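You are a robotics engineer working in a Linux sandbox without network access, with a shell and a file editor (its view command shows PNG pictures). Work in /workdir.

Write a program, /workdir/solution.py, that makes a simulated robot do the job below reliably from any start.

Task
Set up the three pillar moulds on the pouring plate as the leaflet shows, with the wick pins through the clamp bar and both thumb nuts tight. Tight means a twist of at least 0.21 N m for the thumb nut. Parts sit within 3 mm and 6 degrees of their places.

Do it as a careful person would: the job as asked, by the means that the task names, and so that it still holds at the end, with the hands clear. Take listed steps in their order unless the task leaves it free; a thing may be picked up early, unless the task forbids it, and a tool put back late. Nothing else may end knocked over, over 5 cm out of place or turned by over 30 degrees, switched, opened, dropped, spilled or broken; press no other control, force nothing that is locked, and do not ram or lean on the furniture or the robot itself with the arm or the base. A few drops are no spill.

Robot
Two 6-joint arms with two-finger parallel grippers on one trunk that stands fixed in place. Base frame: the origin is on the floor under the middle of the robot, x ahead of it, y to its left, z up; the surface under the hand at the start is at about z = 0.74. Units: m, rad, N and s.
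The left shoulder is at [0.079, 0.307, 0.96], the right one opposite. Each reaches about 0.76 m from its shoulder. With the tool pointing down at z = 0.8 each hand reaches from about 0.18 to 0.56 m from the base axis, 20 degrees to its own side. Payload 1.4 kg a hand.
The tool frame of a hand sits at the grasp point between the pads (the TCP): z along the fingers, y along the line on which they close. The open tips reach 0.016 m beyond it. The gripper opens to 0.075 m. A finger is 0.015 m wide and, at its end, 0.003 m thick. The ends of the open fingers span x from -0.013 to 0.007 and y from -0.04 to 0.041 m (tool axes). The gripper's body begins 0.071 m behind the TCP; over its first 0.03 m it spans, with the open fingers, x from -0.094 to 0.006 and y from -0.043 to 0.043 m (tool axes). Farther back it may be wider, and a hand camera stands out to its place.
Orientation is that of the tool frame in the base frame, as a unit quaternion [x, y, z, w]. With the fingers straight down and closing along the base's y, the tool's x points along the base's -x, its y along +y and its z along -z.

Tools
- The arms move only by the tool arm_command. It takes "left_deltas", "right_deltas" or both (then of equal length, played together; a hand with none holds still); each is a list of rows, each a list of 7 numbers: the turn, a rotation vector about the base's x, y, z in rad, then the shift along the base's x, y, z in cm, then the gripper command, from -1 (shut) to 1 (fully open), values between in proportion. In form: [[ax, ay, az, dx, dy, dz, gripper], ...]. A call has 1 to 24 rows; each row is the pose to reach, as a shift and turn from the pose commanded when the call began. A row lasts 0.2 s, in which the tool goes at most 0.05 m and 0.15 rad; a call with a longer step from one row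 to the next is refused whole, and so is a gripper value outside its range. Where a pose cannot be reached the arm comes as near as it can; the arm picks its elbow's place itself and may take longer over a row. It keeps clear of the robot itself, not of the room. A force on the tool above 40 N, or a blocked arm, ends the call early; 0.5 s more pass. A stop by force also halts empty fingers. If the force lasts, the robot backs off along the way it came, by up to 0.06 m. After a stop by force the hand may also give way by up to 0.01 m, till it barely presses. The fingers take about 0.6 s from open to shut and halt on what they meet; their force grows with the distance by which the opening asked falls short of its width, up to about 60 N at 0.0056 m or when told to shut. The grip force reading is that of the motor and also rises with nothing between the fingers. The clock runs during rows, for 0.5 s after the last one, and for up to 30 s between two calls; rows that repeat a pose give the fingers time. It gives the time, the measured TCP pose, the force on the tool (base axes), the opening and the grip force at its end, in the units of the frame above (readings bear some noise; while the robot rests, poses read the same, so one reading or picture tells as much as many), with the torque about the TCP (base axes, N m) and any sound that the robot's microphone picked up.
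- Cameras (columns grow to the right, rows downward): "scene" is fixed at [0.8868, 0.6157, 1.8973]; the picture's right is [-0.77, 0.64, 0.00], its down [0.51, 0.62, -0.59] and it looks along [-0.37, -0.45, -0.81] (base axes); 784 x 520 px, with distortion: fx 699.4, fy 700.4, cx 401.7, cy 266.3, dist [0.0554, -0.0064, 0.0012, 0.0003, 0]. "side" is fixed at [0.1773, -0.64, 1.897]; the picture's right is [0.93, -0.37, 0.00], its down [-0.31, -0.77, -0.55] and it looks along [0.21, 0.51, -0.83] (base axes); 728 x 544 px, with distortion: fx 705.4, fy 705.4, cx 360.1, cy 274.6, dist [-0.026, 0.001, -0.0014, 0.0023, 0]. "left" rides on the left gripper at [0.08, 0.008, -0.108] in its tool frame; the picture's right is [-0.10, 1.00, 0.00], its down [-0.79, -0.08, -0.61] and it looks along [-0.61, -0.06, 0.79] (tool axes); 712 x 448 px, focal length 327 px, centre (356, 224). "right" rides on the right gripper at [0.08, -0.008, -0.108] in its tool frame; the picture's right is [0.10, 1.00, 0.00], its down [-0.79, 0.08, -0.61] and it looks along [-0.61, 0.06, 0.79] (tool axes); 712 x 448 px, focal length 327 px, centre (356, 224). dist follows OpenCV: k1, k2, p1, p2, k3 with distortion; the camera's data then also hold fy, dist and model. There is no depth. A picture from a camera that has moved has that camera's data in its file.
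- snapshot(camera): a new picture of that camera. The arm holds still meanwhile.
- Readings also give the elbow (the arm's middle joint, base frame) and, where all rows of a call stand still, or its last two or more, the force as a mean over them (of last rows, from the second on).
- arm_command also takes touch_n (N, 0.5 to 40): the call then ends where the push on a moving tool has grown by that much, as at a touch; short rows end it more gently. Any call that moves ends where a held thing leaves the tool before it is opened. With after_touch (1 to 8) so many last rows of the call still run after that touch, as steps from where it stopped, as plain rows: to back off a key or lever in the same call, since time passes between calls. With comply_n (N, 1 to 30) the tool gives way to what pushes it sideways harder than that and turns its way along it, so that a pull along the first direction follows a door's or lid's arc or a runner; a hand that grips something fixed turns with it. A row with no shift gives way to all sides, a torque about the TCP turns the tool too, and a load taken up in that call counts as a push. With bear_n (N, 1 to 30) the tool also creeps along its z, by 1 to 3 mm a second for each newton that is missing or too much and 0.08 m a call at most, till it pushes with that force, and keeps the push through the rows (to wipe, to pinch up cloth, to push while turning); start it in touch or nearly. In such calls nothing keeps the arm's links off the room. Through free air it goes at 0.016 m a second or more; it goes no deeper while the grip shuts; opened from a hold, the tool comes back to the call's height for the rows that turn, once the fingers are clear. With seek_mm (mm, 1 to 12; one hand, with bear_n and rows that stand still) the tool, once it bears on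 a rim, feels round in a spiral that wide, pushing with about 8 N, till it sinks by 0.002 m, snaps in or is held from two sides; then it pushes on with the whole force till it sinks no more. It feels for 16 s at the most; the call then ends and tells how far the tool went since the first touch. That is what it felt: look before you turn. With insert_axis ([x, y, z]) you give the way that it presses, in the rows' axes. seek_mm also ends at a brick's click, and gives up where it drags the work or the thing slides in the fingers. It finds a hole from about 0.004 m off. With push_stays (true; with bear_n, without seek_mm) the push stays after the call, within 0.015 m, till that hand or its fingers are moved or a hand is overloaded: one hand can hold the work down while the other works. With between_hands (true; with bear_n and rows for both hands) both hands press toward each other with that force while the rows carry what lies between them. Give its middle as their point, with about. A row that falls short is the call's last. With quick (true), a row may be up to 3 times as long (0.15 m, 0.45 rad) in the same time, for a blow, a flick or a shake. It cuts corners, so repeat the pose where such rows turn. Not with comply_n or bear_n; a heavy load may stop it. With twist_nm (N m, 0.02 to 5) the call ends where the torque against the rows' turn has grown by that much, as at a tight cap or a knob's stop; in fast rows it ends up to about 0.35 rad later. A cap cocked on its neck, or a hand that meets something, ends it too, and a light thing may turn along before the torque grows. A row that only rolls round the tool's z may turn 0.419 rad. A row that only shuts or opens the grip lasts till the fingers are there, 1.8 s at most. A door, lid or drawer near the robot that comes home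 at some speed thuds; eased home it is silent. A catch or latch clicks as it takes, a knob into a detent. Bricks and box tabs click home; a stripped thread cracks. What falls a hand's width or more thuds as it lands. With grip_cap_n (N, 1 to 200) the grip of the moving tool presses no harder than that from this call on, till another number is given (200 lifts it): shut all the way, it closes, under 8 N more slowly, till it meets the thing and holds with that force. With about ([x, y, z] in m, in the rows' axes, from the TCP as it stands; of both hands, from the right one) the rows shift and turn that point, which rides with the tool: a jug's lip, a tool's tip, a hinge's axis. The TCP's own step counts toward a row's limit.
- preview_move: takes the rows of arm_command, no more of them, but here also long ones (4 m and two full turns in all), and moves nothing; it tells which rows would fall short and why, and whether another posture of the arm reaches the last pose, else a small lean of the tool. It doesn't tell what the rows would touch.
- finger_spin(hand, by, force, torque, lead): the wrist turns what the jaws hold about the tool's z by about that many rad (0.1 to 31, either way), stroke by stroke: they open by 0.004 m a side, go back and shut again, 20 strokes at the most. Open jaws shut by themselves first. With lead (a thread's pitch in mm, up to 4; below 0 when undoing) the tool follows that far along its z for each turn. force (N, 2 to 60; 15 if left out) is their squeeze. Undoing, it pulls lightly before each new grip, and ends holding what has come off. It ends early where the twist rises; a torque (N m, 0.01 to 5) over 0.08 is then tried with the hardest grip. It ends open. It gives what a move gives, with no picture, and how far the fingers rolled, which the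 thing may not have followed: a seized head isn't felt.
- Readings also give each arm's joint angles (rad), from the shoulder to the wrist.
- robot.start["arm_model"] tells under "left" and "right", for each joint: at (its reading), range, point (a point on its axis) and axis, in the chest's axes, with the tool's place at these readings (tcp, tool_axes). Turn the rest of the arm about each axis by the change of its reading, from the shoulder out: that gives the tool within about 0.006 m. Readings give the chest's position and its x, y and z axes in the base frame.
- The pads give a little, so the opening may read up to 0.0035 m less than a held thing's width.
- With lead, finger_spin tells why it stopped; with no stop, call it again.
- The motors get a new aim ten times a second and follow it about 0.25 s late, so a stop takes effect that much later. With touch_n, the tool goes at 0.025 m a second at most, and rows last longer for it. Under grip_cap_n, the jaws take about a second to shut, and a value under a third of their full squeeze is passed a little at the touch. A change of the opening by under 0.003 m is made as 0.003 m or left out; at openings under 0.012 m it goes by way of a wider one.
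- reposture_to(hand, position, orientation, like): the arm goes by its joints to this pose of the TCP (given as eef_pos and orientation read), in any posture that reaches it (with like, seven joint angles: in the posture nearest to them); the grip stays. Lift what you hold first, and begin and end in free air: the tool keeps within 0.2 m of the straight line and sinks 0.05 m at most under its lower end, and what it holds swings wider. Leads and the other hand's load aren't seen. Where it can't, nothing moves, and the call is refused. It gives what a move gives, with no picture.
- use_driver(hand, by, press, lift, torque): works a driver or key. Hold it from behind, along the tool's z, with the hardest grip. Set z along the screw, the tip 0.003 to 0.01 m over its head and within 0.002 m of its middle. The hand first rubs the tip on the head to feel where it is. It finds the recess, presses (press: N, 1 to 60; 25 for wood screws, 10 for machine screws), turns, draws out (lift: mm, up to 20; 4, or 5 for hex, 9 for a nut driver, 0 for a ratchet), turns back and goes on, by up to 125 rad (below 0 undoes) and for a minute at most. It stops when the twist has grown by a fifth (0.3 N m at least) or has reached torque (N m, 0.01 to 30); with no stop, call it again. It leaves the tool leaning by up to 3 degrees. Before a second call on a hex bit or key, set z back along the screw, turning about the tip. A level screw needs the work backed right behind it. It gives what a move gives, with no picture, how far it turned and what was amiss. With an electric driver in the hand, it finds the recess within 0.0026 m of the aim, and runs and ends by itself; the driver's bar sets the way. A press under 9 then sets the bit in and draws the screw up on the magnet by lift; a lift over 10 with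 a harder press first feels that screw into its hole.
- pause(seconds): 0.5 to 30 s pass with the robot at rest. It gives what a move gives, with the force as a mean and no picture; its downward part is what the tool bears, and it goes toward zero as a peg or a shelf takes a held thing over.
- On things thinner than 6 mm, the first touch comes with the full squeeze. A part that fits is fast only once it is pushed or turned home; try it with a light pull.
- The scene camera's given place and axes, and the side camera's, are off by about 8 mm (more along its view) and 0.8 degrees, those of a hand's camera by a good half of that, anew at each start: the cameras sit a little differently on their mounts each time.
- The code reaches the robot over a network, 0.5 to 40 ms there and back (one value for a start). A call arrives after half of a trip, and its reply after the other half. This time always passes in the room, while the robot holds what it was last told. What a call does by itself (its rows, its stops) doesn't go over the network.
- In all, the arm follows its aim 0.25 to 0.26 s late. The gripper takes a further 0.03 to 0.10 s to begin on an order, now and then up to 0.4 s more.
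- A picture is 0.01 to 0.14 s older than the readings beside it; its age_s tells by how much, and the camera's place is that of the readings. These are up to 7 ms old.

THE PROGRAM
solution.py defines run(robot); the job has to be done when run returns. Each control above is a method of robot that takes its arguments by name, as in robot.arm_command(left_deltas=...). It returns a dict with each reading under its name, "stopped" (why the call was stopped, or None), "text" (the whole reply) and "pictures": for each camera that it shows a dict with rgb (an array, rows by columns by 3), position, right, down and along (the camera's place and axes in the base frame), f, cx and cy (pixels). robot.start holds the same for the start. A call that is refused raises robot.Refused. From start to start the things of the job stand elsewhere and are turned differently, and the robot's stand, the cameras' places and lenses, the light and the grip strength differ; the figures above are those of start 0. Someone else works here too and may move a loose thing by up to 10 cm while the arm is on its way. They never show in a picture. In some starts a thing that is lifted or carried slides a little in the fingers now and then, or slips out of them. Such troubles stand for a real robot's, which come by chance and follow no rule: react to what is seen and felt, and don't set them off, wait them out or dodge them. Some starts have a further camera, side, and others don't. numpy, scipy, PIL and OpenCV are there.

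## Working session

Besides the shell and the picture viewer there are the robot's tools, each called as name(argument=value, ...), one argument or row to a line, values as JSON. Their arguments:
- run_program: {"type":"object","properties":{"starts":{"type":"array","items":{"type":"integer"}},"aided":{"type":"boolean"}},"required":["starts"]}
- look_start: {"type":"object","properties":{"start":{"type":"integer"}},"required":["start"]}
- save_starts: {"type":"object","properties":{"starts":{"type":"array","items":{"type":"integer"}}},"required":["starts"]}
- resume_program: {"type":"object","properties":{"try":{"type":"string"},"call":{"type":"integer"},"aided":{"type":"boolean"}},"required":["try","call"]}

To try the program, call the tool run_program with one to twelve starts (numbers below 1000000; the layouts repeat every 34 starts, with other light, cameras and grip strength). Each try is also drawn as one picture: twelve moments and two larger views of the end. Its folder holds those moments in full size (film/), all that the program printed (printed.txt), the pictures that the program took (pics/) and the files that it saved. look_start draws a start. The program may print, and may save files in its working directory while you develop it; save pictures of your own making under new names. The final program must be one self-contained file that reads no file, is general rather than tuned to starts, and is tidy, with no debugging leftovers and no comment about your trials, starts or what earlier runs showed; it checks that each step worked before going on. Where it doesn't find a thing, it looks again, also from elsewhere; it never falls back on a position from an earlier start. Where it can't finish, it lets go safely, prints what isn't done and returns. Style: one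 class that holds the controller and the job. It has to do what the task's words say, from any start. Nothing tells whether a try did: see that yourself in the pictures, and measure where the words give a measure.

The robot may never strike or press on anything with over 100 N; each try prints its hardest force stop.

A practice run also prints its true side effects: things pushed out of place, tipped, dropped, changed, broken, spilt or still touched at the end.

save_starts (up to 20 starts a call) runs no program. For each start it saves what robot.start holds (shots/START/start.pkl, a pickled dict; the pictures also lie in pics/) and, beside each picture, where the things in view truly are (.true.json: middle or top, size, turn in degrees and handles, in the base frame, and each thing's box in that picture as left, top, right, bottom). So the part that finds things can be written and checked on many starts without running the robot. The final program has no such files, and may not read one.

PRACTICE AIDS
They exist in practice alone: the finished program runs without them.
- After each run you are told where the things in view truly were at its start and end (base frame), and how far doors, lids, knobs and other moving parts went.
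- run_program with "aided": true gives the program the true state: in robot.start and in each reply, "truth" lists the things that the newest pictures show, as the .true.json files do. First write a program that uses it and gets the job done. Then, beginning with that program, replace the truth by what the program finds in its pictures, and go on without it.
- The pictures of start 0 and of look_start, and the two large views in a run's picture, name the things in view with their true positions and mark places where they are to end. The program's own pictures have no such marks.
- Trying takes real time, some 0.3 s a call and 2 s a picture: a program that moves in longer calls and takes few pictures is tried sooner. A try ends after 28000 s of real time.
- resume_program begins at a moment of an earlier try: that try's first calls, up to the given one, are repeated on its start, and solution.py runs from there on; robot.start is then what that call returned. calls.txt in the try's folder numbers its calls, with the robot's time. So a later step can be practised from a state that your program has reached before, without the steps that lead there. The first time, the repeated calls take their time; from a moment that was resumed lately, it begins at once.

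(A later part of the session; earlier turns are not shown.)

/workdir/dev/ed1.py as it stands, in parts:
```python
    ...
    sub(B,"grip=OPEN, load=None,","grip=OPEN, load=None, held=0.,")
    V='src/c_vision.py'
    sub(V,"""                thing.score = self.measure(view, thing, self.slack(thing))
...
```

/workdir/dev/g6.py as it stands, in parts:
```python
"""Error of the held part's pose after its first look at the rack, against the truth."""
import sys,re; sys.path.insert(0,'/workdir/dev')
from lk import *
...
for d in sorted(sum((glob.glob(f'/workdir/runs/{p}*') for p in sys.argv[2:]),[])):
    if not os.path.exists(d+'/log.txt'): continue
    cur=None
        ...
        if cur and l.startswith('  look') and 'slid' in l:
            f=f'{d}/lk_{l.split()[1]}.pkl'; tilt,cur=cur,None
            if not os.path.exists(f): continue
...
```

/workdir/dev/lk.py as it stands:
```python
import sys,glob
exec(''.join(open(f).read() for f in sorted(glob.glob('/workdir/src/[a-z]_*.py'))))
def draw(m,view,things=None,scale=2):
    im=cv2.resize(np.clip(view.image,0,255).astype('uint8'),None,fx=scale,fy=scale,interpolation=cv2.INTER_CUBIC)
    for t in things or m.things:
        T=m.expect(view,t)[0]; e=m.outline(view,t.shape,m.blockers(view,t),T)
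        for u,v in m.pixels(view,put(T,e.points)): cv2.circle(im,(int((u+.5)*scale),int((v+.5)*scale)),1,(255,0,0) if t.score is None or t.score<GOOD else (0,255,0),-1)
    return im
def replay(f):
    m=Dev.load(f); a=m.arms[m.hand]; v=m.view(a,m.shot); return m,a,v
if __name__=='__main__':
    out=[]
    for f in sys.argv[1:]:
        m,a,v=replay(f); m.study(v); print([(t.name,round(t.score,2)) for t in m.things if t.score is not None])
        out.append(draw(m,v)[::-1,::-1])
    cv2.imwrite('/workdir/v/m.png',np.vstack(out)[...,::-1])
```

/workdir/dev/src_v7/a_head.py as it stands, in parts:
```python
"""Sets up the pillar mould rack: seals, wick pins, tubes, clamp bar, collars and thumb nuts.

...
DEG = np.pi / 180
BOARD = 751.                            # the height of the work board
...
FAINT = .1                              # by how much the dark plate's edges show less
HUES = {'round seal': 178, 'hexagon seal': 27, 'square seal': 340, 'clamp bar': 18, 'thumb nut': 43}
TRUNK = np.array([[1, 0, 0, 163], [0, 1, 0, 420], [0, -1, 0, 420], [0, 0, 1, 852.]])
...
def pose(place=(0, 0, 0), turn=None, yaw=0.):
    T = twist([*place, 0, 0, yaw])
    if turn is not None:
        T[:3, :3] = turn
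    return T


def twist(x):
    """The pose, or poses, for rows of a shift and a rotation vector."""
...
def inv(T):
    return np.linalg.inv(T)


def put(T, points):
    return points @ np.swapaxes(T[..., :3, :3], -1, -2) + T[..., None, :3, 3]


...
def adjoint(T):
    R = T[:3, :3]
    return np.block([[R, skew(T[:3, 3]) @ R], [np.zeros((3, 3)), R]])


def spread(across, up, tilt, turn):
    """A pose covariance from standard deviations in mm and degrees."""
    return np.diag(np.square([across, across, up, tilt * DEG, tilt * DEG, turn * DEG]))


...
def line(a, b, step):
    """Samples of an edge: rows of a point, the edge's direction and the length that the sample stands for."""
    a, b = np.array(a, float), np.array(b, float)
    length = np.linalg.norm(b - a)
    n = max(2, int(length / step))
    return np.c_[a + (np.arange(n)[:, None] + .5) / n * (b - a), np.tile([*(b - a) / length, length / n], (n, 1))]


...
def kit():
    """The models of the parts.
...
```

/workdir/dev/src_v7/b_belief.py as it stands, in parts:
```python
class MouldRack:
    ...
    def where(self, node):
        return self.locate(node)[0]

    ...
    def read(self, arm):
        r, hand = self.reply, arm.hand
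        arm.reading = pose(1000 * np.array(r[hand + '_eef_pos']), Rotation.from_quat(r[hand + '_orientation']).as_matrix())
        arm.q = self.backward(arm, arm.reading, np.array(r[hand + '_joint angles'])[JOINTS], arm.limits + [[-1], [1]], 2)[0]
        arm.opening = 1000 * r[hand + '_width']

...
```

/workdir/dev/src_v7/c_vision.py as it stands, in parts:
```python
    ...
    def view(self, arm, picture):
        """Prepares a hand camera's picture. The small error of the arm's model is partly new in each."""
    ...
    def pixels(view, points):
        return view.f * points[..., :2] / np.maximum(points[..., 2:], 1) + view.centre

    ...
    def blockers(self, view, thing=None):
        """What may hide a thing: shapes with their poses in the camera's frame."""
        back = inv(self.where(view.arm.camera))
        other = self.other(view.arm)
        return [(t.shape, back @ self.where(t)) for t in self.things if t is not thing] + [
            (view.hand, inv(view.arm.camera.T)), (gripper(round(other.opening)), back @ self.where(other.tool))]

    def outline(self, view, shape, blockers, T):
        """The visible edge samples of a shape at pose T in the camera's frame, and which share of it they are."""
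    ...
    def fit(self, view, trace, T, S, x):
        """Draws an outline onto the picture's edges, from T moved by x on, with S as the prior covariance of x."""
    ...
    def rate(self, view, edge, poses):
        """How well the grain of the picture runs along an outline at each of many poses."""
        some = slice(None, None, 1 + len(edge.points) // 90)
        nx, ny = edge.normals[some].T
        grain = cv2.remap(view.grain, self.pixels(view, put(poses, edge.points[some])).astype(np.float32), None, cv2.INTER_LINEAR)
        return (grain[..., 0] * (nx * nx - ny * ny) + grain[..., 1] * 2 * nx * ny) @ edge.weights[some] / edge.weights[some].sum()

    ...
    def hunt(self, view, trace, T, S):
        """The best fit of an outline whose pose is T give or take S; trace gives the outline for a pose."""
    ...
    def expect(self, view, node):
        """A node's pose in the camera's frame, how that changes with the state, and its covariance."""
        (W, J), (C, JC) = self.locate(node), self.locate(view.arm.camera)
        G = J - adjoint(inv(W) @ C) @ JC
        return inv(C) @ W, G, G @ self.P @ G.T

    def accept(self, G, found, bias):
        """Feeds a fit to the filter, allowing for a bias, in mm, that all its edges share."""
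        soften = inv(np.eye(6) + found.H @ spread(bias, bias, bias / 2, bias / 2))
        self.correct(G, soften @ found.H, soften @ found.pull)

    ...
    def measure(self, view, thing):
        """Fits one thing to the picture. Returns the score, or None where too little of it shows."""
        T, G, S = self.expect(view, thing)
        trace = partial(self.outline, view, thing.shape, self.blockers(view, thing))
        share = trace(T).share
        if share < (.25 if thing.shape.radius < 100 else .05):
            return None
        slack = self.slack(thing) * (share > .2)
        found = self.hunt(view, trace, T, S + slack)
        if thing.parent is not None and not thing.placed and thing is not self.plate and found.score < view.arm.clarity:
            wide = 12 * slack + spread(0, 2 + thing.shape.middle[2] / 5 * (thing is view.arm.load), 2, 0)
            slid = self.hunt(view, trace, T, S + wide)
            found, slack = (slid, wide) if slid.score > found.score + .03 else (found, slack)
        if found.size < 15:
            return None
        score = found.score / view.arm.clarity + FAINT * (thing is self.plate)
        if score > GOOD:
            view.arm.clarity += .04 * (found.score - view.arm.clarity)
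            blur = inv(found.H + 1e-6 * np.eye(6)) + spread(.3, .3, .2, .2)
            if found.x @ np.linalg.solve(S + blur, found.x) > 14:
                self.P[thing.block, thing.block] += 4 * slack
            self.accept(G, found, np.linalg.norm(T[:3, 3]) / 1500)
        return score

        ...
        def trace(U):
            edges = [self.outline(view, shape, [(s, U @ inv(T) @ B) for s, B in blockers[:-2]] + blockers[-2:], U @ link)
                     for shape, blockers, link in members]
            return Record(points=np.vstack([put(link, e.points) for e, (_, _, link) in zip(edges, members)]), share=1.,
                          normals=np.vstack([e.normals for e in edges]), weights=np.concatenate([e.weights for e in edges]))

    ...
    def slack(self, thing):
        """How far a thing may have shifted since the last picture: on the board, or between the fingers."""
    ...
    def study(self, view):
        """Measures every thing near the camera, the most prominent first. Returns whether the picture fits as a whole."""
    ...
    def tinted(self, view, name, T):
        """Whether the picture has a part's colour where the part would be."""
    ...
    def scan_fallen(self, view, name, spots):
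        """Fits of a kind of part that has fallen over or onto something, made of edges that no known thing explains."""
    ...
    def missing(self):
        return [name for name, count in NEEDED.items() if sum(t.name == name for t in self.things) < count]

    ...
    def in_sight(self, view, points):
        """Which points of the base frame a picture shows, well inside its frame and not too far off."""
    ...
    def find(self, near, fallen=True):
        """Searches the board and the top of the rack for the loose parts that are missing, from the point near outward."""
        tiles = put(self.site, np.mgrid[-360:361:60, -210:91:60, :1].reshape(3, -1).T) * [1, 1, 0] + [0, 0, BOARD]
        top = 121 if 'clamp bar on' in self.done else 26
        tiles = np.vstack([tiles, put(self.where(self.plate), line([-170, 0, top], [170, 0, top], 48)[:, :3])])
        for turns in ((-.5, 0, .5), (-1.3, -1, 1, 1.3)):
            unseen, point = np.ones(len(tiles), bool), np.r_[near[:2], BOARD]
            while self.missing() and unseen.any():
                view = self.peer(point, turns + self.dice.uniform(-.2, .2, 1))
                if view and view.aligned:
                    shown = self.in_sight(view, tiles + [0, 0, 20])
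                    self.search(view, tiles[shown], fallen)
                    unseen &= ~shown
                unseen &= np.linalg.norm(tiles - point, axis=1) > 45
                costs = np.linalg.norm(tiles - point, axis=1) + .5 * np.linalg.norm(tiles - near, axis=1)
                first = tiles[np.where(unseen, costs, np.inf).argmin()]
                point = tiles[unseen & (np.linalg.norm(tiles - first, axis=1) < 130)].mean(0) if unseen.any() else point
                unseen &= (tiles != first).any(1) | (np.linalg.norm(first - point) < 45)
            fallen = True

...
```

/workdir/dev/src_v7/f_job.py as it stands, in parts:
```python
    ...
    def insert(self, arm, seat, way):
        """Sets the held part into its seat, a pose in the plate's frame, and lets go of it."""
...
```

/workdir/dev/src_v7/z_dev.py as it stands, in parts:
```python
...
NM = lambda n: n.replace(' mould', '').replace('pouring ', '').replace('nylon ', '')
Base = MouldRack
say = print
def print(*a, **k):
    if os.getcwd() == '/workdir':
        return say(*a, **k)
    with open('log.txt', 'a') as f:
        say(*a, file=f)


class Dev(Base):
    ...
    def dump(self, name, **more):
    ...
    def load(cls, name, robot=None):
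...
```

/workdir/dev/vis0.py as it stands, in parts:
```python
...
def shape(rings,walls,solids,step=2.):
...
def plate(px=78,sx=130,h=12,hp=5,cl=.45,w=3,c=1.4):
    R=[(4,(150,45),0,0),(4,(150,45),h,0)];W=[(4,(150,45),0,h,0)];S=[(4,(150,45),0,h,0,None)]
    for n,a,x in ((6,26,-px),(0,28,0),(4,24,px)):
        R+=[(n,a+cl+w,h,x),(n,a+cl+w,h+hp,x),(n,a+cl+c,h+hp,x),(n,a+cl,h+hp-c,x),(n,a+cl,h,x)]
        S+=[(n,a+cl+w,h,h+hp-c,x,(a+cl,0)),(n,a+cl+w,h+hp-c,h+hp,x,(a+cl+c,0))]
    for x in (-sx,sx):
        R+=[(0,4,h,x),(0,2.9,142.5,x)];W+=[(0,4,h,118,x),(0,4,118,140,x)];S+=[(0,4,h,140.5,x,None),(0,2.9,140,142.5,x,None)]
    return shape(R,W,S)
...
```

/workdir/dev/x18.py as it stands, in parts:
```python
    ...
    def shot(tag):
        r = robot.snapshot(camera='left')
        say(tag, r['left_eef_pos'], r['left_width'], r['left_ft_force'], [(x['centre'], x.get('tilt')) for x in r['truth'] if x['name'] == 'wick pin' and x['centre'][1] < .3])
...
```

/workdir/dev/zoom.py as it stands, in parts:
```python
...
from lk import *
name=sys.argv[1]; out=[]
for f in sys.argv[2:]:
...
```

```bash
cd /workdir; cat > dev/g7.py <<'E'
import sys; sys.path.insert(0,'/workdir/dev')
from lk import *
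out=[]
for f in sys.argv[1:]:
    m,a,v=replay(f); t=a.load; t.shape=m.kit[t.name]
    T,G,S=m.expect(v,t); trace=partial(m.outline,v,t.shape,m.blockers(v,t))
    sl=m.slack(t); wide=12*sl+spread(0,2+t.shape.middle[2]/5,2,0)
    row=[]
    for s in (sl,wide):
        r=m.hunt(v,trace,T,S+s); say(f[5:],'score %.3f clarity %.3f'%(r.score,a.clarity),r.x[:3].round(1),(r.x[3:]/DEG).round(1),'size',round(r.size))
        U=T@twist(r.x); e=trace(U); sc=5
        for c in (put(U,np.array([[0,0,2.]])),put(U,np.array([[0,0,104.]]))):
            c=m.pixels(v,c)[0].round(); im=cv2.resize(cv2.getRectSubPix(m.shot['rgb'],(71,71),tuple(map(float,c))),None,fx=sc,fy=sc,interpolation=cv2.INTER_CUBIC)
            for u in m.pixels(v,put(U,e.points)): cv2.circle(im,tuple(((u-c+35.5)*sc).astype(int).tolist()),1,(0,255,0),-1)
            row.append(im[::-1,::-1])
    out.append(np.hstack(row))
cv2.imwrite('/workdir/v/m.png',np.vstack(out)[...,::-1])
E
python3 dev/g7.py runs/051_start74/lk_140.pkl runs/044_start2/lk_145.pkl runs/049_start40/lk_214.pkl
```

```text
051_start74/lk_140.pkl score 0.649 clarity 0.642 [ 1.3 -0.  -1.8] [0. 0. 0.] size 71
051_start74/lk_140.pkl score 0.692 clarity 0.642 [ 3.4 -0.1 -5.7] [ 0.1 -0.2  0. ] size 73
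044_start2/lk_145.pkl score 0.491 clarity 0.668 [-2.9  0.2 -1.5] [ 0.1  1.7 -0. ] size 73
044_start2/lk_145.pkl score 0.710 clarity 0.668 [-1.4  0.2 -7.5] [ 0.1 -0.  -0. ] size 77
049_start40/lk_214.pkl score 0.478 clarity 0.691 [2.3 0.  1. ] [ 0.  -2.6 -0. ] size 76
049_start40/lk_214.pkl score 0.722 clarity 0.691 [ 3.3 -0.1  2.8] [-0.2 -1.   0. ] size 74
```

View /workdir/v/m.png

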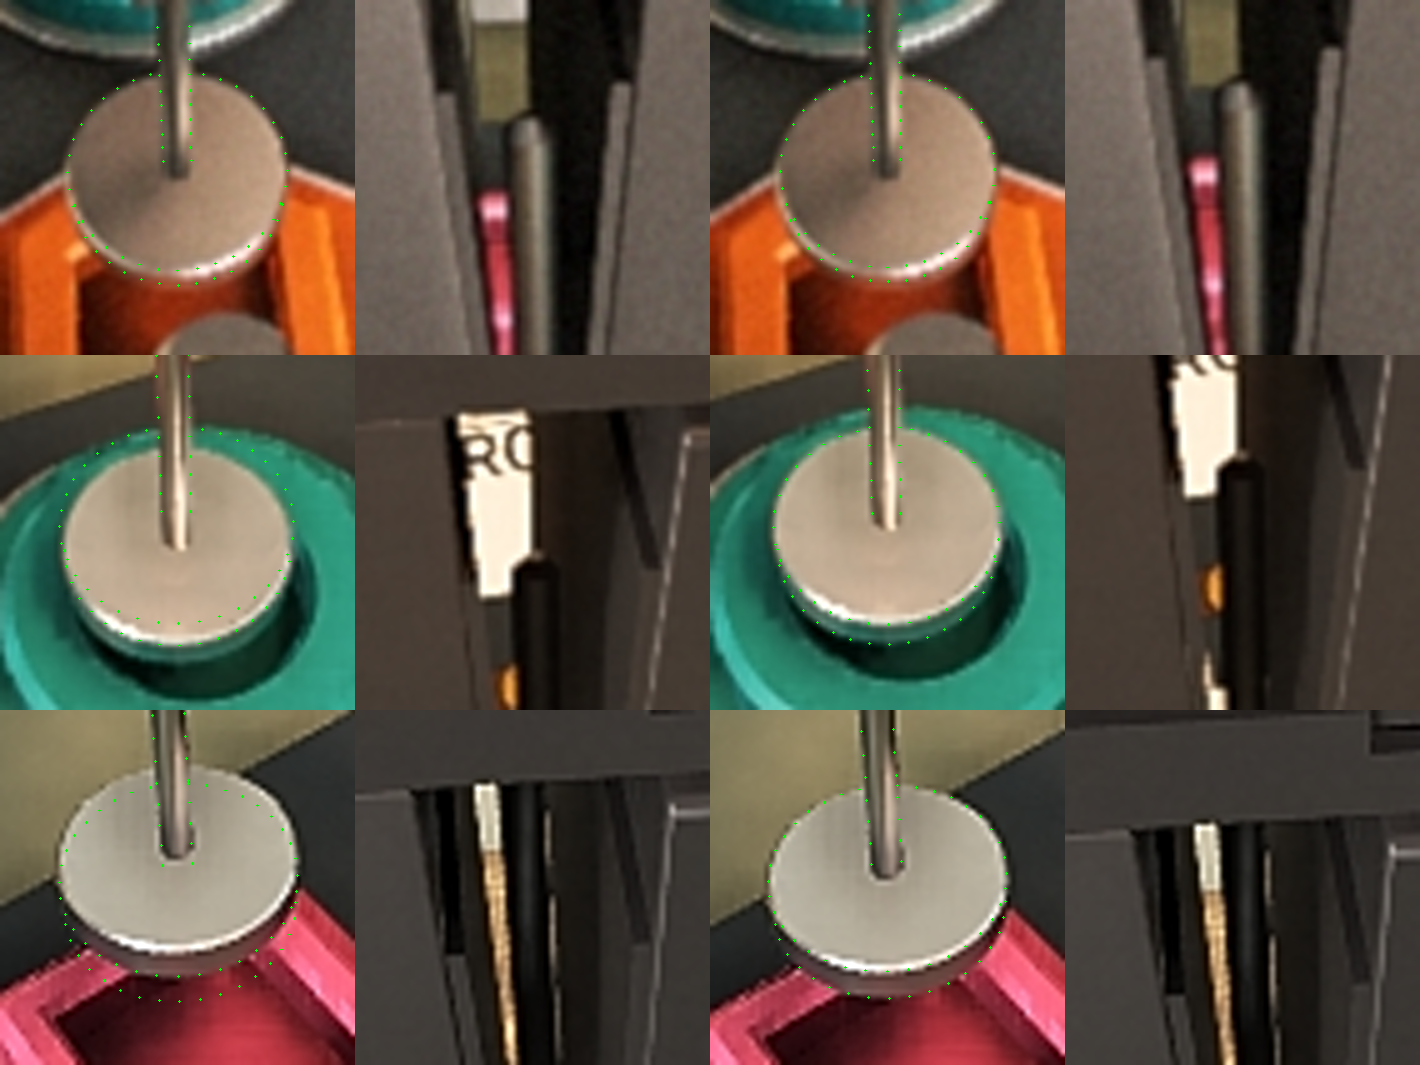

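```bash
cd /workdir; cat dev/ed1.py | head -20; python3 - <<'E'
import sys; sys.path.insert(0,'dev')
def sub(f,a,b):
    p='src/'+f; s=open(p).read(); assert s.count(a)==1,(f,a,s.count(a)); open(p,'w').write(s.replace(a,b))
sub('c_vision.py','''    def accept(self, G, found, bias):
        """Feeds a fit to the filter, allowing for a bias, in mm, that all its edges share."""
        soften = inv(np.eye(6) + found.H @ spread(bias, bias, bias / 2, bias / 2))
''','''    def accept(self, G, found, bias, depth=0):
        """Feeds a fit to the filter, allowing for a bias, in mm, that all its edges share, and for a covariance in depth."""
        soften = inv(np.eye(6) + found.H @ (spread(bias, bias, bias / 2, bias / 2) + depth))
''')
sub('c_vision.py','''            blur = inv(found.H + 1e-6 * np.eye(6)) + spread(.3, .3, .2, .2)
            if found.x @ np.linalg.solve(S + blur, found.x) > 14:
                self.P[thing.block, thing.block] += 4 * slack
            self.accept(G, found, np.linalg.norm(T[:3, 3]) / 1500)
''','''            distance = np.linalg.norm(T[:3, 3])
            ray = np.r_[inv(T)[:3, 3], 0, 0, 0] * distance / view.f / np.ptp(thing.shape.cloud[:, 0])    # a pixel more in size
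            depth = np.outer(ray, ray) * (thing is view.arm.load)
            blur = inv(found.H + 1e-6 * np.eye(6)) + spread(.3, .3, .2, .2) + depth
            if found.x @ np.linalg.solve(S + blur, found.x) > 14:
                self.P[thing.block, thing.block] += 4 * slack
            self.accept(G, found, distance / 1500, depth)
''')
E
export OMP_NUM_THREADS=1; (python3 dev/g6.py pin 044 049 051; python3 dev/g6.py nut 044 049 051) > /tmp/a.txt 2>&1 & (python3 dev/g6.py tube 044 049 051; python3 dev/g6.py collar 044 049 051) > /tmp/b.txt 2>&1; wait; cat /tmp/a.txt; echo; cat /tmp/b.txt
```

```text
import re
def sub(f, a, b, n=1):
    s=open(f).read(); assert s.count(a)>=1, (f,a); open(f,'w').write(s.replace(a,b) if n==0 else s.replace(a,b,n))
if __name__=='__main__':
    H='src/a_head.py'
    sub(H,"NEEDED = {","""CLAMPED = 130.                          # the height of a tight nut over the board
# height: of the seat, entry: above it, where the part meets its guide, over: from where it comes down,
# force: that pushes it home, short: how far it may stay above the seat, aside: from where the seat is first seen
SEATS = {name: Record(**dict(zip(('height', 'entry', 'over', 'force', 'short', 'aside'), numbers))) for name, numbers in dict(
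    seal=(12, 5, 22, 7, 2, 0), pin=(24, 8, 25, 7, 2, 0), tube=(24, 8, 118, 10, 2, 0), bar=(109, 33.5, 48, 7, 2, -45),
    collar=(121, 21.5, 38, 0, 3, 0), nut=(135, 7.5, 25, 6, 5.8, 0)).items()}
NEEDED = {""")
    sub(H,"STEP = 7.5 * DEG                        # by how much a nut is turned in a row\n",
        "STEP, FINE = 7.5 * DEG, 4 * DEG         # by how much a loose and a snug nut are turned in a row\nSNUG, TIGHT = .15, .33                  # torques in N m, the second with a margin for the joints' friction\n")
    sub(H,"def pose(place","""def require(condition, trouble):
    if not condition:
        raise RuntimeError(trouble)


def seen(thing):
044_start1/lk_177.pkl 10 score 1.03 slid [-0.2  0.   0. ] [-0.  -0.3  0. ] err(tool) [-2.7 -0.3  1.1] true tilt [3] 0.2
044_start18/lk_151.pkl 10 score 1.07 slid [-0.3  0.  -0. ] [-0.  -0.3  0. ] err(tool) [-2.1 -1.   1.4] true tilt [0] 0.3
044_start2/lk_145.pkl 10 score 1.07 slid [2.4 0.2 7.6] [ 0.  -0.4 -0. ] err(tool) [ 1.4 -0.4  0.9] true tilt [2] 0.2
049_start40/lk_166.pkl 0 score 1.04 slid [-0.1  0.1  0.1] [-0.  -0.2 -0. ] err(tool) [-1.3 -2.   2.8] true tilt [1] 0.5
049_start40/lk_214.pkl 20 score 1.04 slid [-4.  -0.1 -1.7] [ 0.2 -1.2 -0.1] err(tool) [-1.6  1.7  2.6] true tilt [0] 0.8
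049_start55/lk_150.pkl 0 score 0.63 slid [0. 0. 0.] [0. 0. 0.] err(tool) [  4.3  18.1 -42.8] true tilt [27] 0.9
051_start74/lk_415.pkl 20 score 1.10 slid [ 3.6  4.1 -1.4] [-3.  11.   1.9] err(tool) [-4.6  2.3 -3.6] true tilt [8] 12.0
051_start74/lk_467.pkl 20 score 1.14 slid [-2.   0.   0.2] [-0.  -1.3  0. ] err(tool) [ 2.9 -0.6 -0. ] true tilt [1] 0.8
051_start74/lk_487.pkl 20 score 1.13 slid [-18.8   0.2   4.3] [ 0.1 -1.5 -0. ] err(tool) [ 1.5  1.3 -2.1] true tilt [0] 1.4
051_start74/lk_567.pkl -50 score 1.08 slid [-1.1 -0.1 -0.8] [ 0.  -0.3  0.1] err(tool) [  2.3 -21.8  -2.8] true tilt [1] 1.1
105 mean [ 0.05 -0.03  0.34] std [1.07 2.85 4.33] max [ 4.62 21.81 42.76]
044_start14/lk_463.pkl 50 score 0.96 slid [-0.2 -0.  -0.1] [-0.   0.1  0. ] err(tool) [-1.4 -0.6  2.3] true tilt [2] 1.4
049_start34/lk_343.pkl 50 score 0.93 slid [-0.1 -0.   0. ] [ 0.   0.2 -0.1] err(tool) [-3.3 -3.   0.2] true tilt [2] 1.5
049_start40/lk_410.pkl 50 score 0.96 slid [0.2 0.  0.3] [ 0. -0. -0.] err(tool) [ 2.5 -0.1 -2.9] true tilt [0] 0.3
049_start40/lk_438.pkl 30 score 0.95 slid [0.5 0.  0.3] [ 0.   0.2 -0. ] err(tool) [-2.1 -2.6  1.3] true tilt [1] 0.9
049_start48/lk_354.pkl 50 score 0.92 slid [ 0.2 -0.   0.2] [ 0.   0.2 -0. ] err(tool) [-2.8 -1.8 -0.9] true tilt [1] 1.2
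049_start50/lk_428.pkl 40 score 0.97 slid [-0.8 -0.  -0.6] [ 0.  0. -0.] err(tool) [-2.1  0.8  1.9] true tilt [1] 0.9
051_start68/lk_456.pkl 50 score 0.93 slid [-0.2  0.   0. ] [ 0.   0.  -0.1] err(tool) [-1.5 -2.4 -2.3] true tilt [2] 1.4
051_start69/lk_391.pkl 20 score 0.79 slid [-0.   0.   0.2] [-0.   0.5  0. ] err(tool) [2.  0.6 2.1] true tilt [180] 0.9
051_start70/lk_331.pkl 30 score 1.02 slid [-0.6  0.  -0.1] [ 0.  -0.5 -0. ] err(tool) [ 2.1 -0.4 -1.2] true tilt [0] 0.1
051_start70/lk_369.pkl 40 score 0.93 slid [-0.6  0.  -0.1] [ 0.  -0.1 -0. ] err(tool) [-1.1 -1.4  1.3] true tilt [1] 1.1
051_start72/lk_373.pkl 40 score 1.01 slid [-0.2 -0.  -0. ] [ 0. -0. -0.] err(tool) [-1.7 -1.   2.1] true tilt [1] 1.1
051_start74/lk_788.pkl 50 score 0.92 slid [-0.1  0.  -0.2] [-0.   2.5  0. ] err(tool) [ 3.1  0.9 -2.7] true tilt [2] 3.6
051_start74/lk_821.pkl 30 score 1.00 slid [-0.5 -0.  -0.2] [ 0.   0.3 -0. ] err(tool) [-5.8 -3.7  2.2] true tilt [1] 0.4
62 mean [-0.08 -0.15  0.33] std [1.46 0.98 1.09] max [5.82 3.65 2.87]

044_start12/lk_215.pkl 20 score 1.04 slid [-1.3 -0.  -1.1] [-0.   0.6  0. ] err(tool) [-0.4  0.3  3.8] true tilt [1] 1.6
044_start14/lk_220.pkl 40 score 1.07 slid [ 0.1  0.1 -0.4] [-0.1  0.5  0. ] err(tool) [-2.   0.6  2.4] true tilt [1] 1.1
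044_start14/lk_274.pkl 30 score 1.02 slid [ 2.6 -0.1  3.8] [ 0.  -0.9  0.1] err(tool) [ 1.5  0.2 -3.1] true tilt [0] 0.4
044_start18/lk_178.pkl 10 score 1.03 slid [-0.1  0.1 -0.1] [-0.1  0.   0. ] err(tool) [1.5 0.1 2.2] true tilt [0] 0.5
044_start18/lk_221.pkl 20 score 1.01 slid [-0.5 -0.1 -0. ] [ 0.  -0.3 -0.1] err(tool) [-2.2 -0.3  1.1] true tilt [0] 0.1
044_start2/lk_256.pkl 20 score 1.01 slid [ 0.7  0.2 -0.1] [-0.2  0.3  0.1] err(tool) [-1.7  0.1  2.2] true tilt [0] 0.2
044_start24/lk_242.pkl 40 score 1.10 slid [-0.5 -0.2  0.2] [ 0.1 -0.9 -0.1] err(tool) [-2.8  2.9  4.5] true tilt [0] 0.1
044_start24/lk_270.pkl 30 score 0.98 slid [ 1.  -0.2 -0.4] [ 0.1  0.7 -0.1] err(tool) [-2.2  0.4  2.2] true tilt [1] 1.4
049_start40/lk_235.pkl 10 score 1.00 slid [-0.9  0.1 -0.4] [-0.1 -0.   0.1] err(tool) [ 1.2 -0.5  2.8] true tilt [0] 0.1
049_start40/lk_255.pkl 30 score 1.03 slid [1.8 0.2 3.8] [-0.1 -1.1 -0. ] err(tool) [-1.4  0.3 -1.7] true tilt [0] 0.4
049_start40/lk_291.pkl 40 score 1.06 slid [ 1.  -0.1 -0.6] [ 0.   0.6 -0.1] err(tool) [-1.1  0.4  2.8] true tilt [1] 1.7
049_start50/lk_255.pkl 10 score 1.02 slid [ 0.4 -0.3 -0. ] [ 0.2  0.  -0. ] err(tool) [ 0.6 -0.1  2.3] true tilt [1] 0.7
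049_start57/lk_281.pkl 30 score 1.03 slid [ 2.8 -0.1  0.1] [ 0.   1.1 -0. ] err(tool) [-0.7  1.2  0.5] true tilt [1] 2.1
049_start66/lk_224.pkl 20 score 0.99 slid [ 1.7  0.2 17.7] [-0.  -0.7  0.4] err(tool) [-1.  -0.  -0.1] true tilt [0] 0.3
051_start69/lk_195.pkl 10 score 1.04 slid [-1.4  0.4 -0.6] [-0.4 -0.   0.1] err(tool) [0.1 0.4 2.5] true tilt [1] 0.5
051_start72/lk_188.pkl 10 score 1.01 slid [-0.5 -0.4 -0.2] [ 0.3 -0.1 -0.1] err(tool) [ 0.7 -1.1  2.1] true tilt [1] 0.7
051_start73/lk_214.pkl 40 score 1.02 slid [14.8  0.5 14.9] [-0.2 -2.4  0.2] err(tool) [-0.2 -0.5  1.5] true tilt [2] 2.0
051_start74/lk_614.pkl 10 score 1.03 slid [-0.5  0.2 -0.1] [-0.2 -0.1 -0.1] err(tool) [ 2.2 -1.8  1.2] true tilt [0] 0.5
051_start77/lk_210.pkl 30 score 1.04 slid [ 0.9  0.3 -0.3] [-0.2  0.5  0.2] err(tool) [-1.  -0.2  3.5] true tilt [1] 1.4
95 mean [-0.15  0.14  1.09] std [0.96 0.77 1.2 ] max [2.84 2.9  4.54]
044_start18/lk_283.pkl 10 score 1.01 slid [-0.6 -0.  -0.5] [-0.   1.2  0. ] err(tool) [ 2.1  0.9 -0.3] true tilt [0] 1.5
044_start18/lk_304.pkl 20 score 1.03 slid [-0.4  0.  -0.4] [-0.   1.2  0. ] err(tool) [-1.7  1.4  1.1] true tilt [0] 1.1
044_start24/lk_322.pkl 30 score 1.02 slid [-0.3  0.  -0.3] [-0.  1.  0.] err(tool) [ 2.2  0.2 -1.4] true tilt [0] 1.3
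049_start40/lk_346.pkl 30 score 0.96 slid [-0.3  0.  -0.3] [ 0.   0.6 -0. ] err(tool) [ 3.3  0.1 -1.4] true tilt [0] 0.7
049_start51/lk_359.pkl 20 score 1.07 slid [-0.3  0.  -0.3] [-0.   1.1  0. ] err(tool) [ 2.4  0.4 -1.1] true tilt [0] 1.5
051_start70/lk_285.pkl 20 score 0.99 slid [-0.4  0.  -0.3] [-0.   1.3  0. ] err(tool) [ 2.9  0.3 -0.6] true tilt [0] 1.2
051_start74/lk_731.pkl 30 score 0.95 slid [-0.5 -0.  -0.5] [-0.   0.6  0. ] err(tool) [ 4.1  0.  -1.9] true tilt [1] 0.9
051_start74/lk_754.pkl 30 score 1.05 slid [-0.5  0.  -0.5] [ 0.   1.2 -0. ] err(tool) [-2.4  2.4  0.5] true tilt [0] 1.6
051_start75/lk_320.pkl 10 score 1.03 slid [-0.6 -0.  -0.4] [-0.   0.9  0. ] err(tool) [ 2.2  1.3 -1.1] true tilt [0] 1.1
051_start76/lk_306.pkl 10 score 0.99 slid [-3.1 -0.1 -3.4] [-0.   2.6 -0. ] err(tool) [-1.7 -0.3  1.6] true tilt [0] 2.7
62 mean [0.14 0.2  0.19] std [1.32 0.76 0.86] max [4.09 2.4  2.45]
```

```bash
cd /workdir; cat > dev/ed.py <<'E'
def sub(f,a,b):
    p='/workdir/src/'+f; s=open(p).read(); assert s.count(a)==1,(f,a,s.count(a)); open(p,'w').write(s.replace(a,b))
E
python3 - <<'E'
import sys; sys.path.insert(0,'dev')
from ed import sub
sub('c_vision.py','''            distance = np.linalg.norm(T[:3, 3])
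            ray = np.r_[inv(T)[:3, 3], 0, 0, 0] * distance / view.f / np.ptp(thing.shape.cloud[:, 0])    # a pixel more in size
            depth = np.outer(ray, ray) * (thing is view.arm.load)
''','''            ray = np.r_[inv(T)[:3, 3], 0, 0, 0] * GLARE * (thing is view.arm.load and thing.name == 'wick pin')
            depth = np.outer(ray, ray)
''')
sub('c_vision.py','self.accept(G, found, distance / 1500, depth)','self.accept(G, found, np.linalg.norm(T[:3, 3]) / 1500, depth)')
sub('a_head.py',"HUES = {","GLARE = .025                            # the share by which a pin's mirroring foot may mislead about its distance\nHUES = {")
E
cat > dev/g8.py <<'E'
"""Fallen search on saved pictures: g8.py name lk..."""
import sys; sys.path.insert(0,'/workdir/dev')
from lk import *
name=sys.argv[1]
for f in sys.argv[2:]:
    m,a,v=replay(f); m.things=[t for t in m.things if not (t.name==name and not t.placed and (t.parent is not None or abs(m.where(t)[2,2])<.99 or name!='wick pin' and t.name in m.strayed))]
    v.aligned=Base.study(m,v)
    tiles = put(m.site, np.mgrid[-360:361:60, -210:91:60, :1].reshape(3, -1).T) * [1, 1, 0] + [0, 0, BOARD]
    top = 121 if 'clamp bar on' in m.done else 26
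    tiles = np.vstack([tiles, put(m.where(m.plate), line([-170, 0, top], [170, 0, top], 48)[:, :3])])
    shown=m.in_sight(v,tiles+[0,0,20]); t0=time.time()
    finds=sorted(m.scan_fallen(v,name,tiles[shown]),key=lambda f:-f.merit)
    pl=[1000*np.array(x['centre']) for x in m.truth if NM(x['name'])=='plate']; off=put(m.where(m.plate),m.plate.shape.middle)[0]-pl[0] if pl else 0
    rel=lambda p:put(inv(m.where(m.plate)),p[None])[0].round().tolist()
    say(f[5:],'clarity %.2f'%a.clarity,'%.0fs'%(time.time()-t0),'true',[(rel(1000*np.array(x['centre'])+off),x.get('tilt')) for x in m.truth if NM(x['name'])==name and x.get('tilt')],
        [(round(float(f.merit),2),rel(put(f.W,m.kit[name].middle)[0]),round(np.arccos(f.W[2,2])/DEG)) for f in finds[:4]])
E
R=runs/051_start74; export OMP_NUM_THREADS=1; python3 dev/g8.py "wick pin" $R/lk_153.pkl $R/lk_155.pkl $R/lk_157.pkl $R/lk_159.pkl > /tmp/a.txt 2>&1 &
sed 's/^name=sys.argv\[1\]/name=sys.argv[1]; Base.tinted=lambda *a:True/' dev/g8.py > dev/g8b.py; python3 dev/g8b.py "wick pin" $R/lk_153.pkl $R/lk_155.pkl $R/lk_157.pkl $R/lk_159.pkl; wait; cat /tmp/a.txt
```

```text
051_start74/lk_153.pkl clarity 0.63 13s true [([-20.0, 3.0, 35.0], 91)] [(0.67, [-122.0, 129.0, 11.0], 110)]
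051_start74/lk_155.pkl clarity 0.63 13s true [([-20.0, 3.0, 35.0], 91)] [(0.7, [-113.0, 127.0, 12.0], 82), (0.7, [-107.0, 125.0, 14.0], 109), (0.69, [-109.0, 135.0, 4.0], 98), (0.68, [-107.0, 136.0, 3.0], 93)]
051_start74/lk_157.pkl clarity 0.62 5s true [([-20.0, 3.0, 35.0], 91)] []
051_start74/lk_159.pkl clarity 0.61 5s true [([-20.0, 3.0, 35.0], 91)] [(0.6, [-45.0, 131.0, 10.0], 83), (0.56, [-46.0, 137.0, 1.0], 97), (0.52, [-44.0, 126.0, 20.0], 70), (0.49, [-45.0, 124.0, 23.0], 63)]
051_start74/lk_153.pkl clarity 0.63 12s true [([-20.0, 3.0, 35.0], 91)] [(0.67, [-122.0, 129.0, 11.0], 110), (0.5, [-118.0, 130.0, 10.0], 114)]
051_start74/lk_155.pkl clarity 0.63 13s true [([-20.0, 3.0, 35.0], 91)] [(0.7, [-113.0, 127.0, 12.0], 82), (0.69, [-109.0, 135.0, 4.0], 98), (0.68, [2.0, 141.0, 28.0], 114), (0.67, [7.0, 146.0, 23.0], 118)]
051_start74/lk_157.pkl clarity 0.62 5s true [([-20.0, 3.0, 35.0], 91)] []
051_start74/lk_159.pkl clarity 0.61 5s true [([-20.0, 3.0, 35.0], 91)] []
```

```bash
cd /workdir; cat > dev/g9.py <<'E'
import sys; sys.path.insert(0,'/workdir/dev')
from lk import *
name='wick pin'; out=[]
for f in sys.argv[1:]:
    m,a,v=replay(f); m.things=[t for t in m.things if not (t.name==name and not t.placed and t.parent is not None)]
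    Base.study(m,v); sh=m.kit[name]; back=inv(m.where(a.camera)); P=m.where(m.plate)
    known=np.zeros(v.image.shape[:2])
    for thing in m.things:
        T = back @ m.where(thing)
        for uv in m.pixels(v, put(T, m.outline(v, thing.shape, m.blockers(v, thing), T).points)): cv2.circle(known, uv.round().astype(int).tolist(), 2, 1, -1)
    v2=Record(**{**vars(v), 'grain': v.grain * (1 - .7 * known[..., None]).astype(np.float32)})
    W=P@pose([-20,3,35],Rotation.from_euler('ZY',[0,91*DEG]).as_matrix())@pose(-sh.middle); T=back@W; A=adjoint(pose(sh.middle))
    trace=partial(m.outline,v,sh,m.blockers(v)); fit=m.hunt(v,trace,T,A@spread(2,2,5,0)@A.T); U=T@twist(fit.x); e=trace(U)
    u,w=m.pixels(v,put(U,e.points)).round().astype(int).T
    e0=m.outline(v,sh,m.blockers(v)[-2:],U)
    say(f[5:],'score %.2f share %.2f known %.2f'%(fit.score,fit.share,known[w,u].mean()),'rate',m.rate(v,e0,U[None]),m.rate(v2,e0,U[None]),'tint',m.tinted(v,name,U),put(inv(P)@inv(back)@U,sh.middle).round(), (inv(P)@inv(back)@U)[:3,2])
    c=m.pixels(v,put(U,sh.middle))[0].round(); sc=3
    im=cv2.resize(cv2.getRectSubPix(m.shot['rgb'],(221,221),tuple(map(float,c))),None,fx=sc,fy=sc,interpolation=cv2.INTER_CUBIC)
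    for p in m.pixels(v,put(U,e.points)): cv2.circle(im,tuple(((p-c+110.5)*sc).astype(int).tolist()),1,(0,255,0),-1)
    out.append(im[::-1,::-1])
cv2.imwrite('/workdir/v/m.png',np.hstack(out)[...,::-1])
E
R=runs/051_start74; python3 dev/g9.py $R/lk_153.pkl $R/lk_155.pkl
```

```text
051_start74/lk_153.pkl score 0.62 share 0.96 known 0.42 rate [0.58] [0.42] tint True [[-19.   3.  35.]] [ 1.   -0.01  0.05]
051_start74/lk_155.pkl score 0.64 share 1.00 known 0.56 rate [0.58] [0.38] tint True [[-21.   3.  35.]] [ 1.    0.04 -0.04]
```

View /workdir/v/m.png

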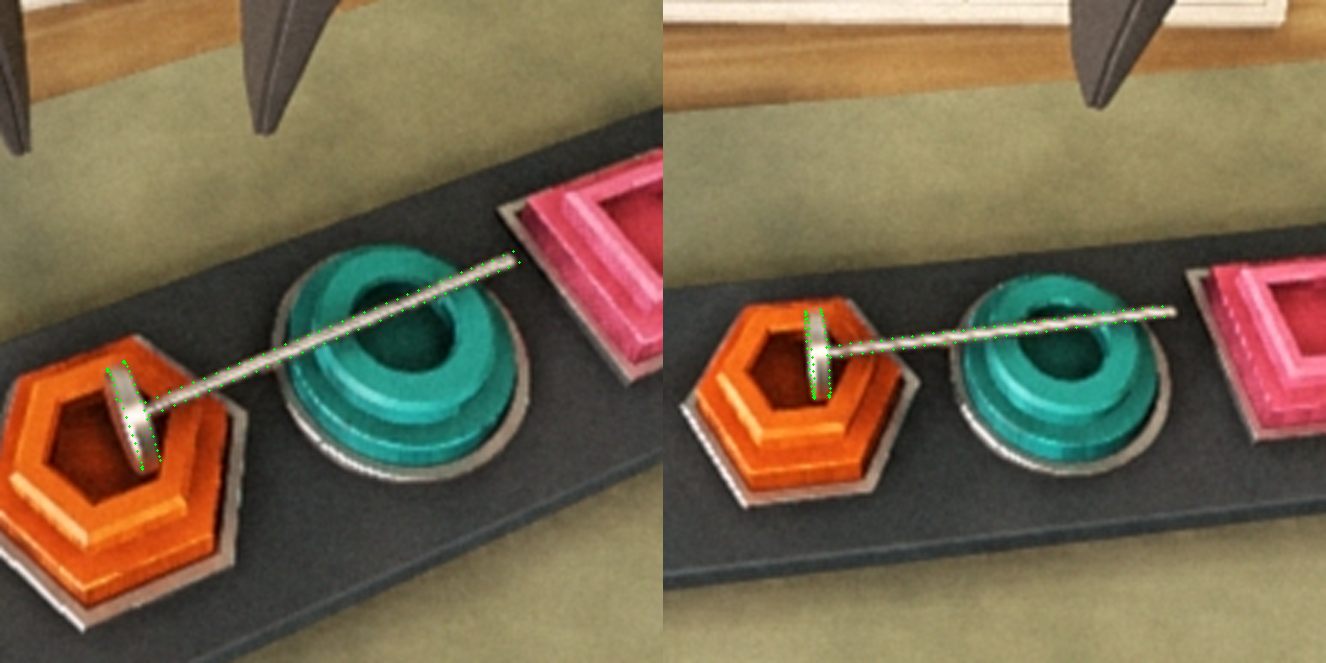

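```bash
cd /workdir; python3 - <<'E'
import json,glob
for k in (1,2,3,20):
    for f in glob.glob(f'shots/{k}/pics/*scene.true.json'):
        for t in json.load(open(f))['things']:
            if 'board' in t['name'] or 'collar' in t['name'] or 'nut' in t['name']: print(k,{a:b for a,b in t.items() if a!='box'})
    break
E
cat > dev/g10.py <<'E'
"""Lists saved search pictures that show a fallen part."""
import sys,re; sys.path.insert(0,'/workdir/dev')
from lk import *
out=[]
for d in sorted(glob.glob('/workdir/runs/04[5-9]*')+glob.glob('/workdir/runs/05*')):
    if not os.path.exists(d+'/log.txt'): continue
    L=open(d+'/log.txt').read().split('\n'); seen_={}
    for i,l in enumerate(L):
        if l.startswith('  look') and i+1<len(L) and L[i+1].startswith('  finds') and L[i+2].startswith('  fallen'):
            f=f'{d}/lk_{l.split()[1]}.pkl'
            if not os.path.exists(f): continue
            try: m,a,v=replay(f)
            except Exception as e: continue
            pl=[1000*np.array(x['centre']) for x in m.truth if NM(x['name'])=='plate']
            if not pl: continue
            off=put(m.where(m.plate),m.plate.shape.middle)[0]-pl[0]
            for x in m.truth:
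                c=1000*np.array(x['centre'])+off
                if NM(x['name']) in m.missing() and 8<x.get('tilt',0)<172 and m.in_sight(v,c[None])[0] and np.linalg.norm(c-m.where(a.camera)[:3,3])<360:
                    key=tuple((np.array(x['centre'])*200).round()); seen_[key]=seen_.get(key,0)+1
                    if seen_[key]<=2: out.append((f,NM(x['name']),c,x['tilt']))
pickle.dump(out,open('/workdir/dev/fallen.pkl','wb')); say(len(out),[(o[1],o[3]) for o in out])
E
python3 dev/g10.py
```

```text
1 {'name': 'nylon collar', 'centre': [0.398, -0.14, 0.755], 'size': [0.022, 0.022, 0.009], 'yaw': -90.0, 'tilt': 0, 'foot_top_z': [0.751, 0.76]}
1 {'name': 'nylon collar', 'centre': [0.463, -0.14, 0.755], 'size': [0.022, 0.022, 0.009], 'yaw': -90.0, 'tilt': 0, 'foot_top_z': [0.751, 0.76]}
1 {'name': 'thumb nut', 'centre': [0.533, -0.14, 0.758], 'size': [0.029, 0.029, 0.015], 'yaw': -90.0, 'tilt': 0, 'foot_top_z': [0.751, 0.766]}
1 {'name': 'thumb nut', 'centre': [0.603, -0.14, 0.758], 'size': [0.029, 0.029, 0.015], 'yaw': -90.0, 'tilt': 0, 'foot_top_z': [0.751, 0.766]}
1 {'name': 'pillar mould work board', 'centre': [0.498, 0.18, 0.745], 'size': [0.76, 0.32, 0.011], 'yaw': -90.0, 'tilt': 0, 'foot_top_z': [0.74, 0.751]}
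41 [('hexagon tube', 90), ('wick pin', 110), ('wick pin', 110), ('hexagon tube', 90), ('wick pin', 94), ('wick pin', 94), ('wick pin', 97), ('wick pin', 96), ('wick pin', 96), ('wick pin', 110), ('wick pin', 91), ('wick pin', 110), ('wick pin', 91), ('wick pin', 110), ('wick pin', 82), ('wick pin', 97), ('wick pin', 97), ('hexagon tube', 76), ('wick pin', 49), ('square tube', 77), ('round tube', 90), ('hexagon tube', 90), ('hexagon tube', 90), ('round tube', 100), ('round tube', 100), ('hexagon tube', 99), ('wick pin', 104), ('wick pin', 104), ('hexagon seal', 13), ('wick pin', 111), ('wick pin', 111), ('wick pin', 88), ('hexagon tube', 99), ('round seal', 17), ('wick pin', 96), ('wick pin', 91), ('wick pin', 91), ('wick pin', 11), ('wick pin', 11), ('wick pin', 73), ('wick pin', 73)]
```

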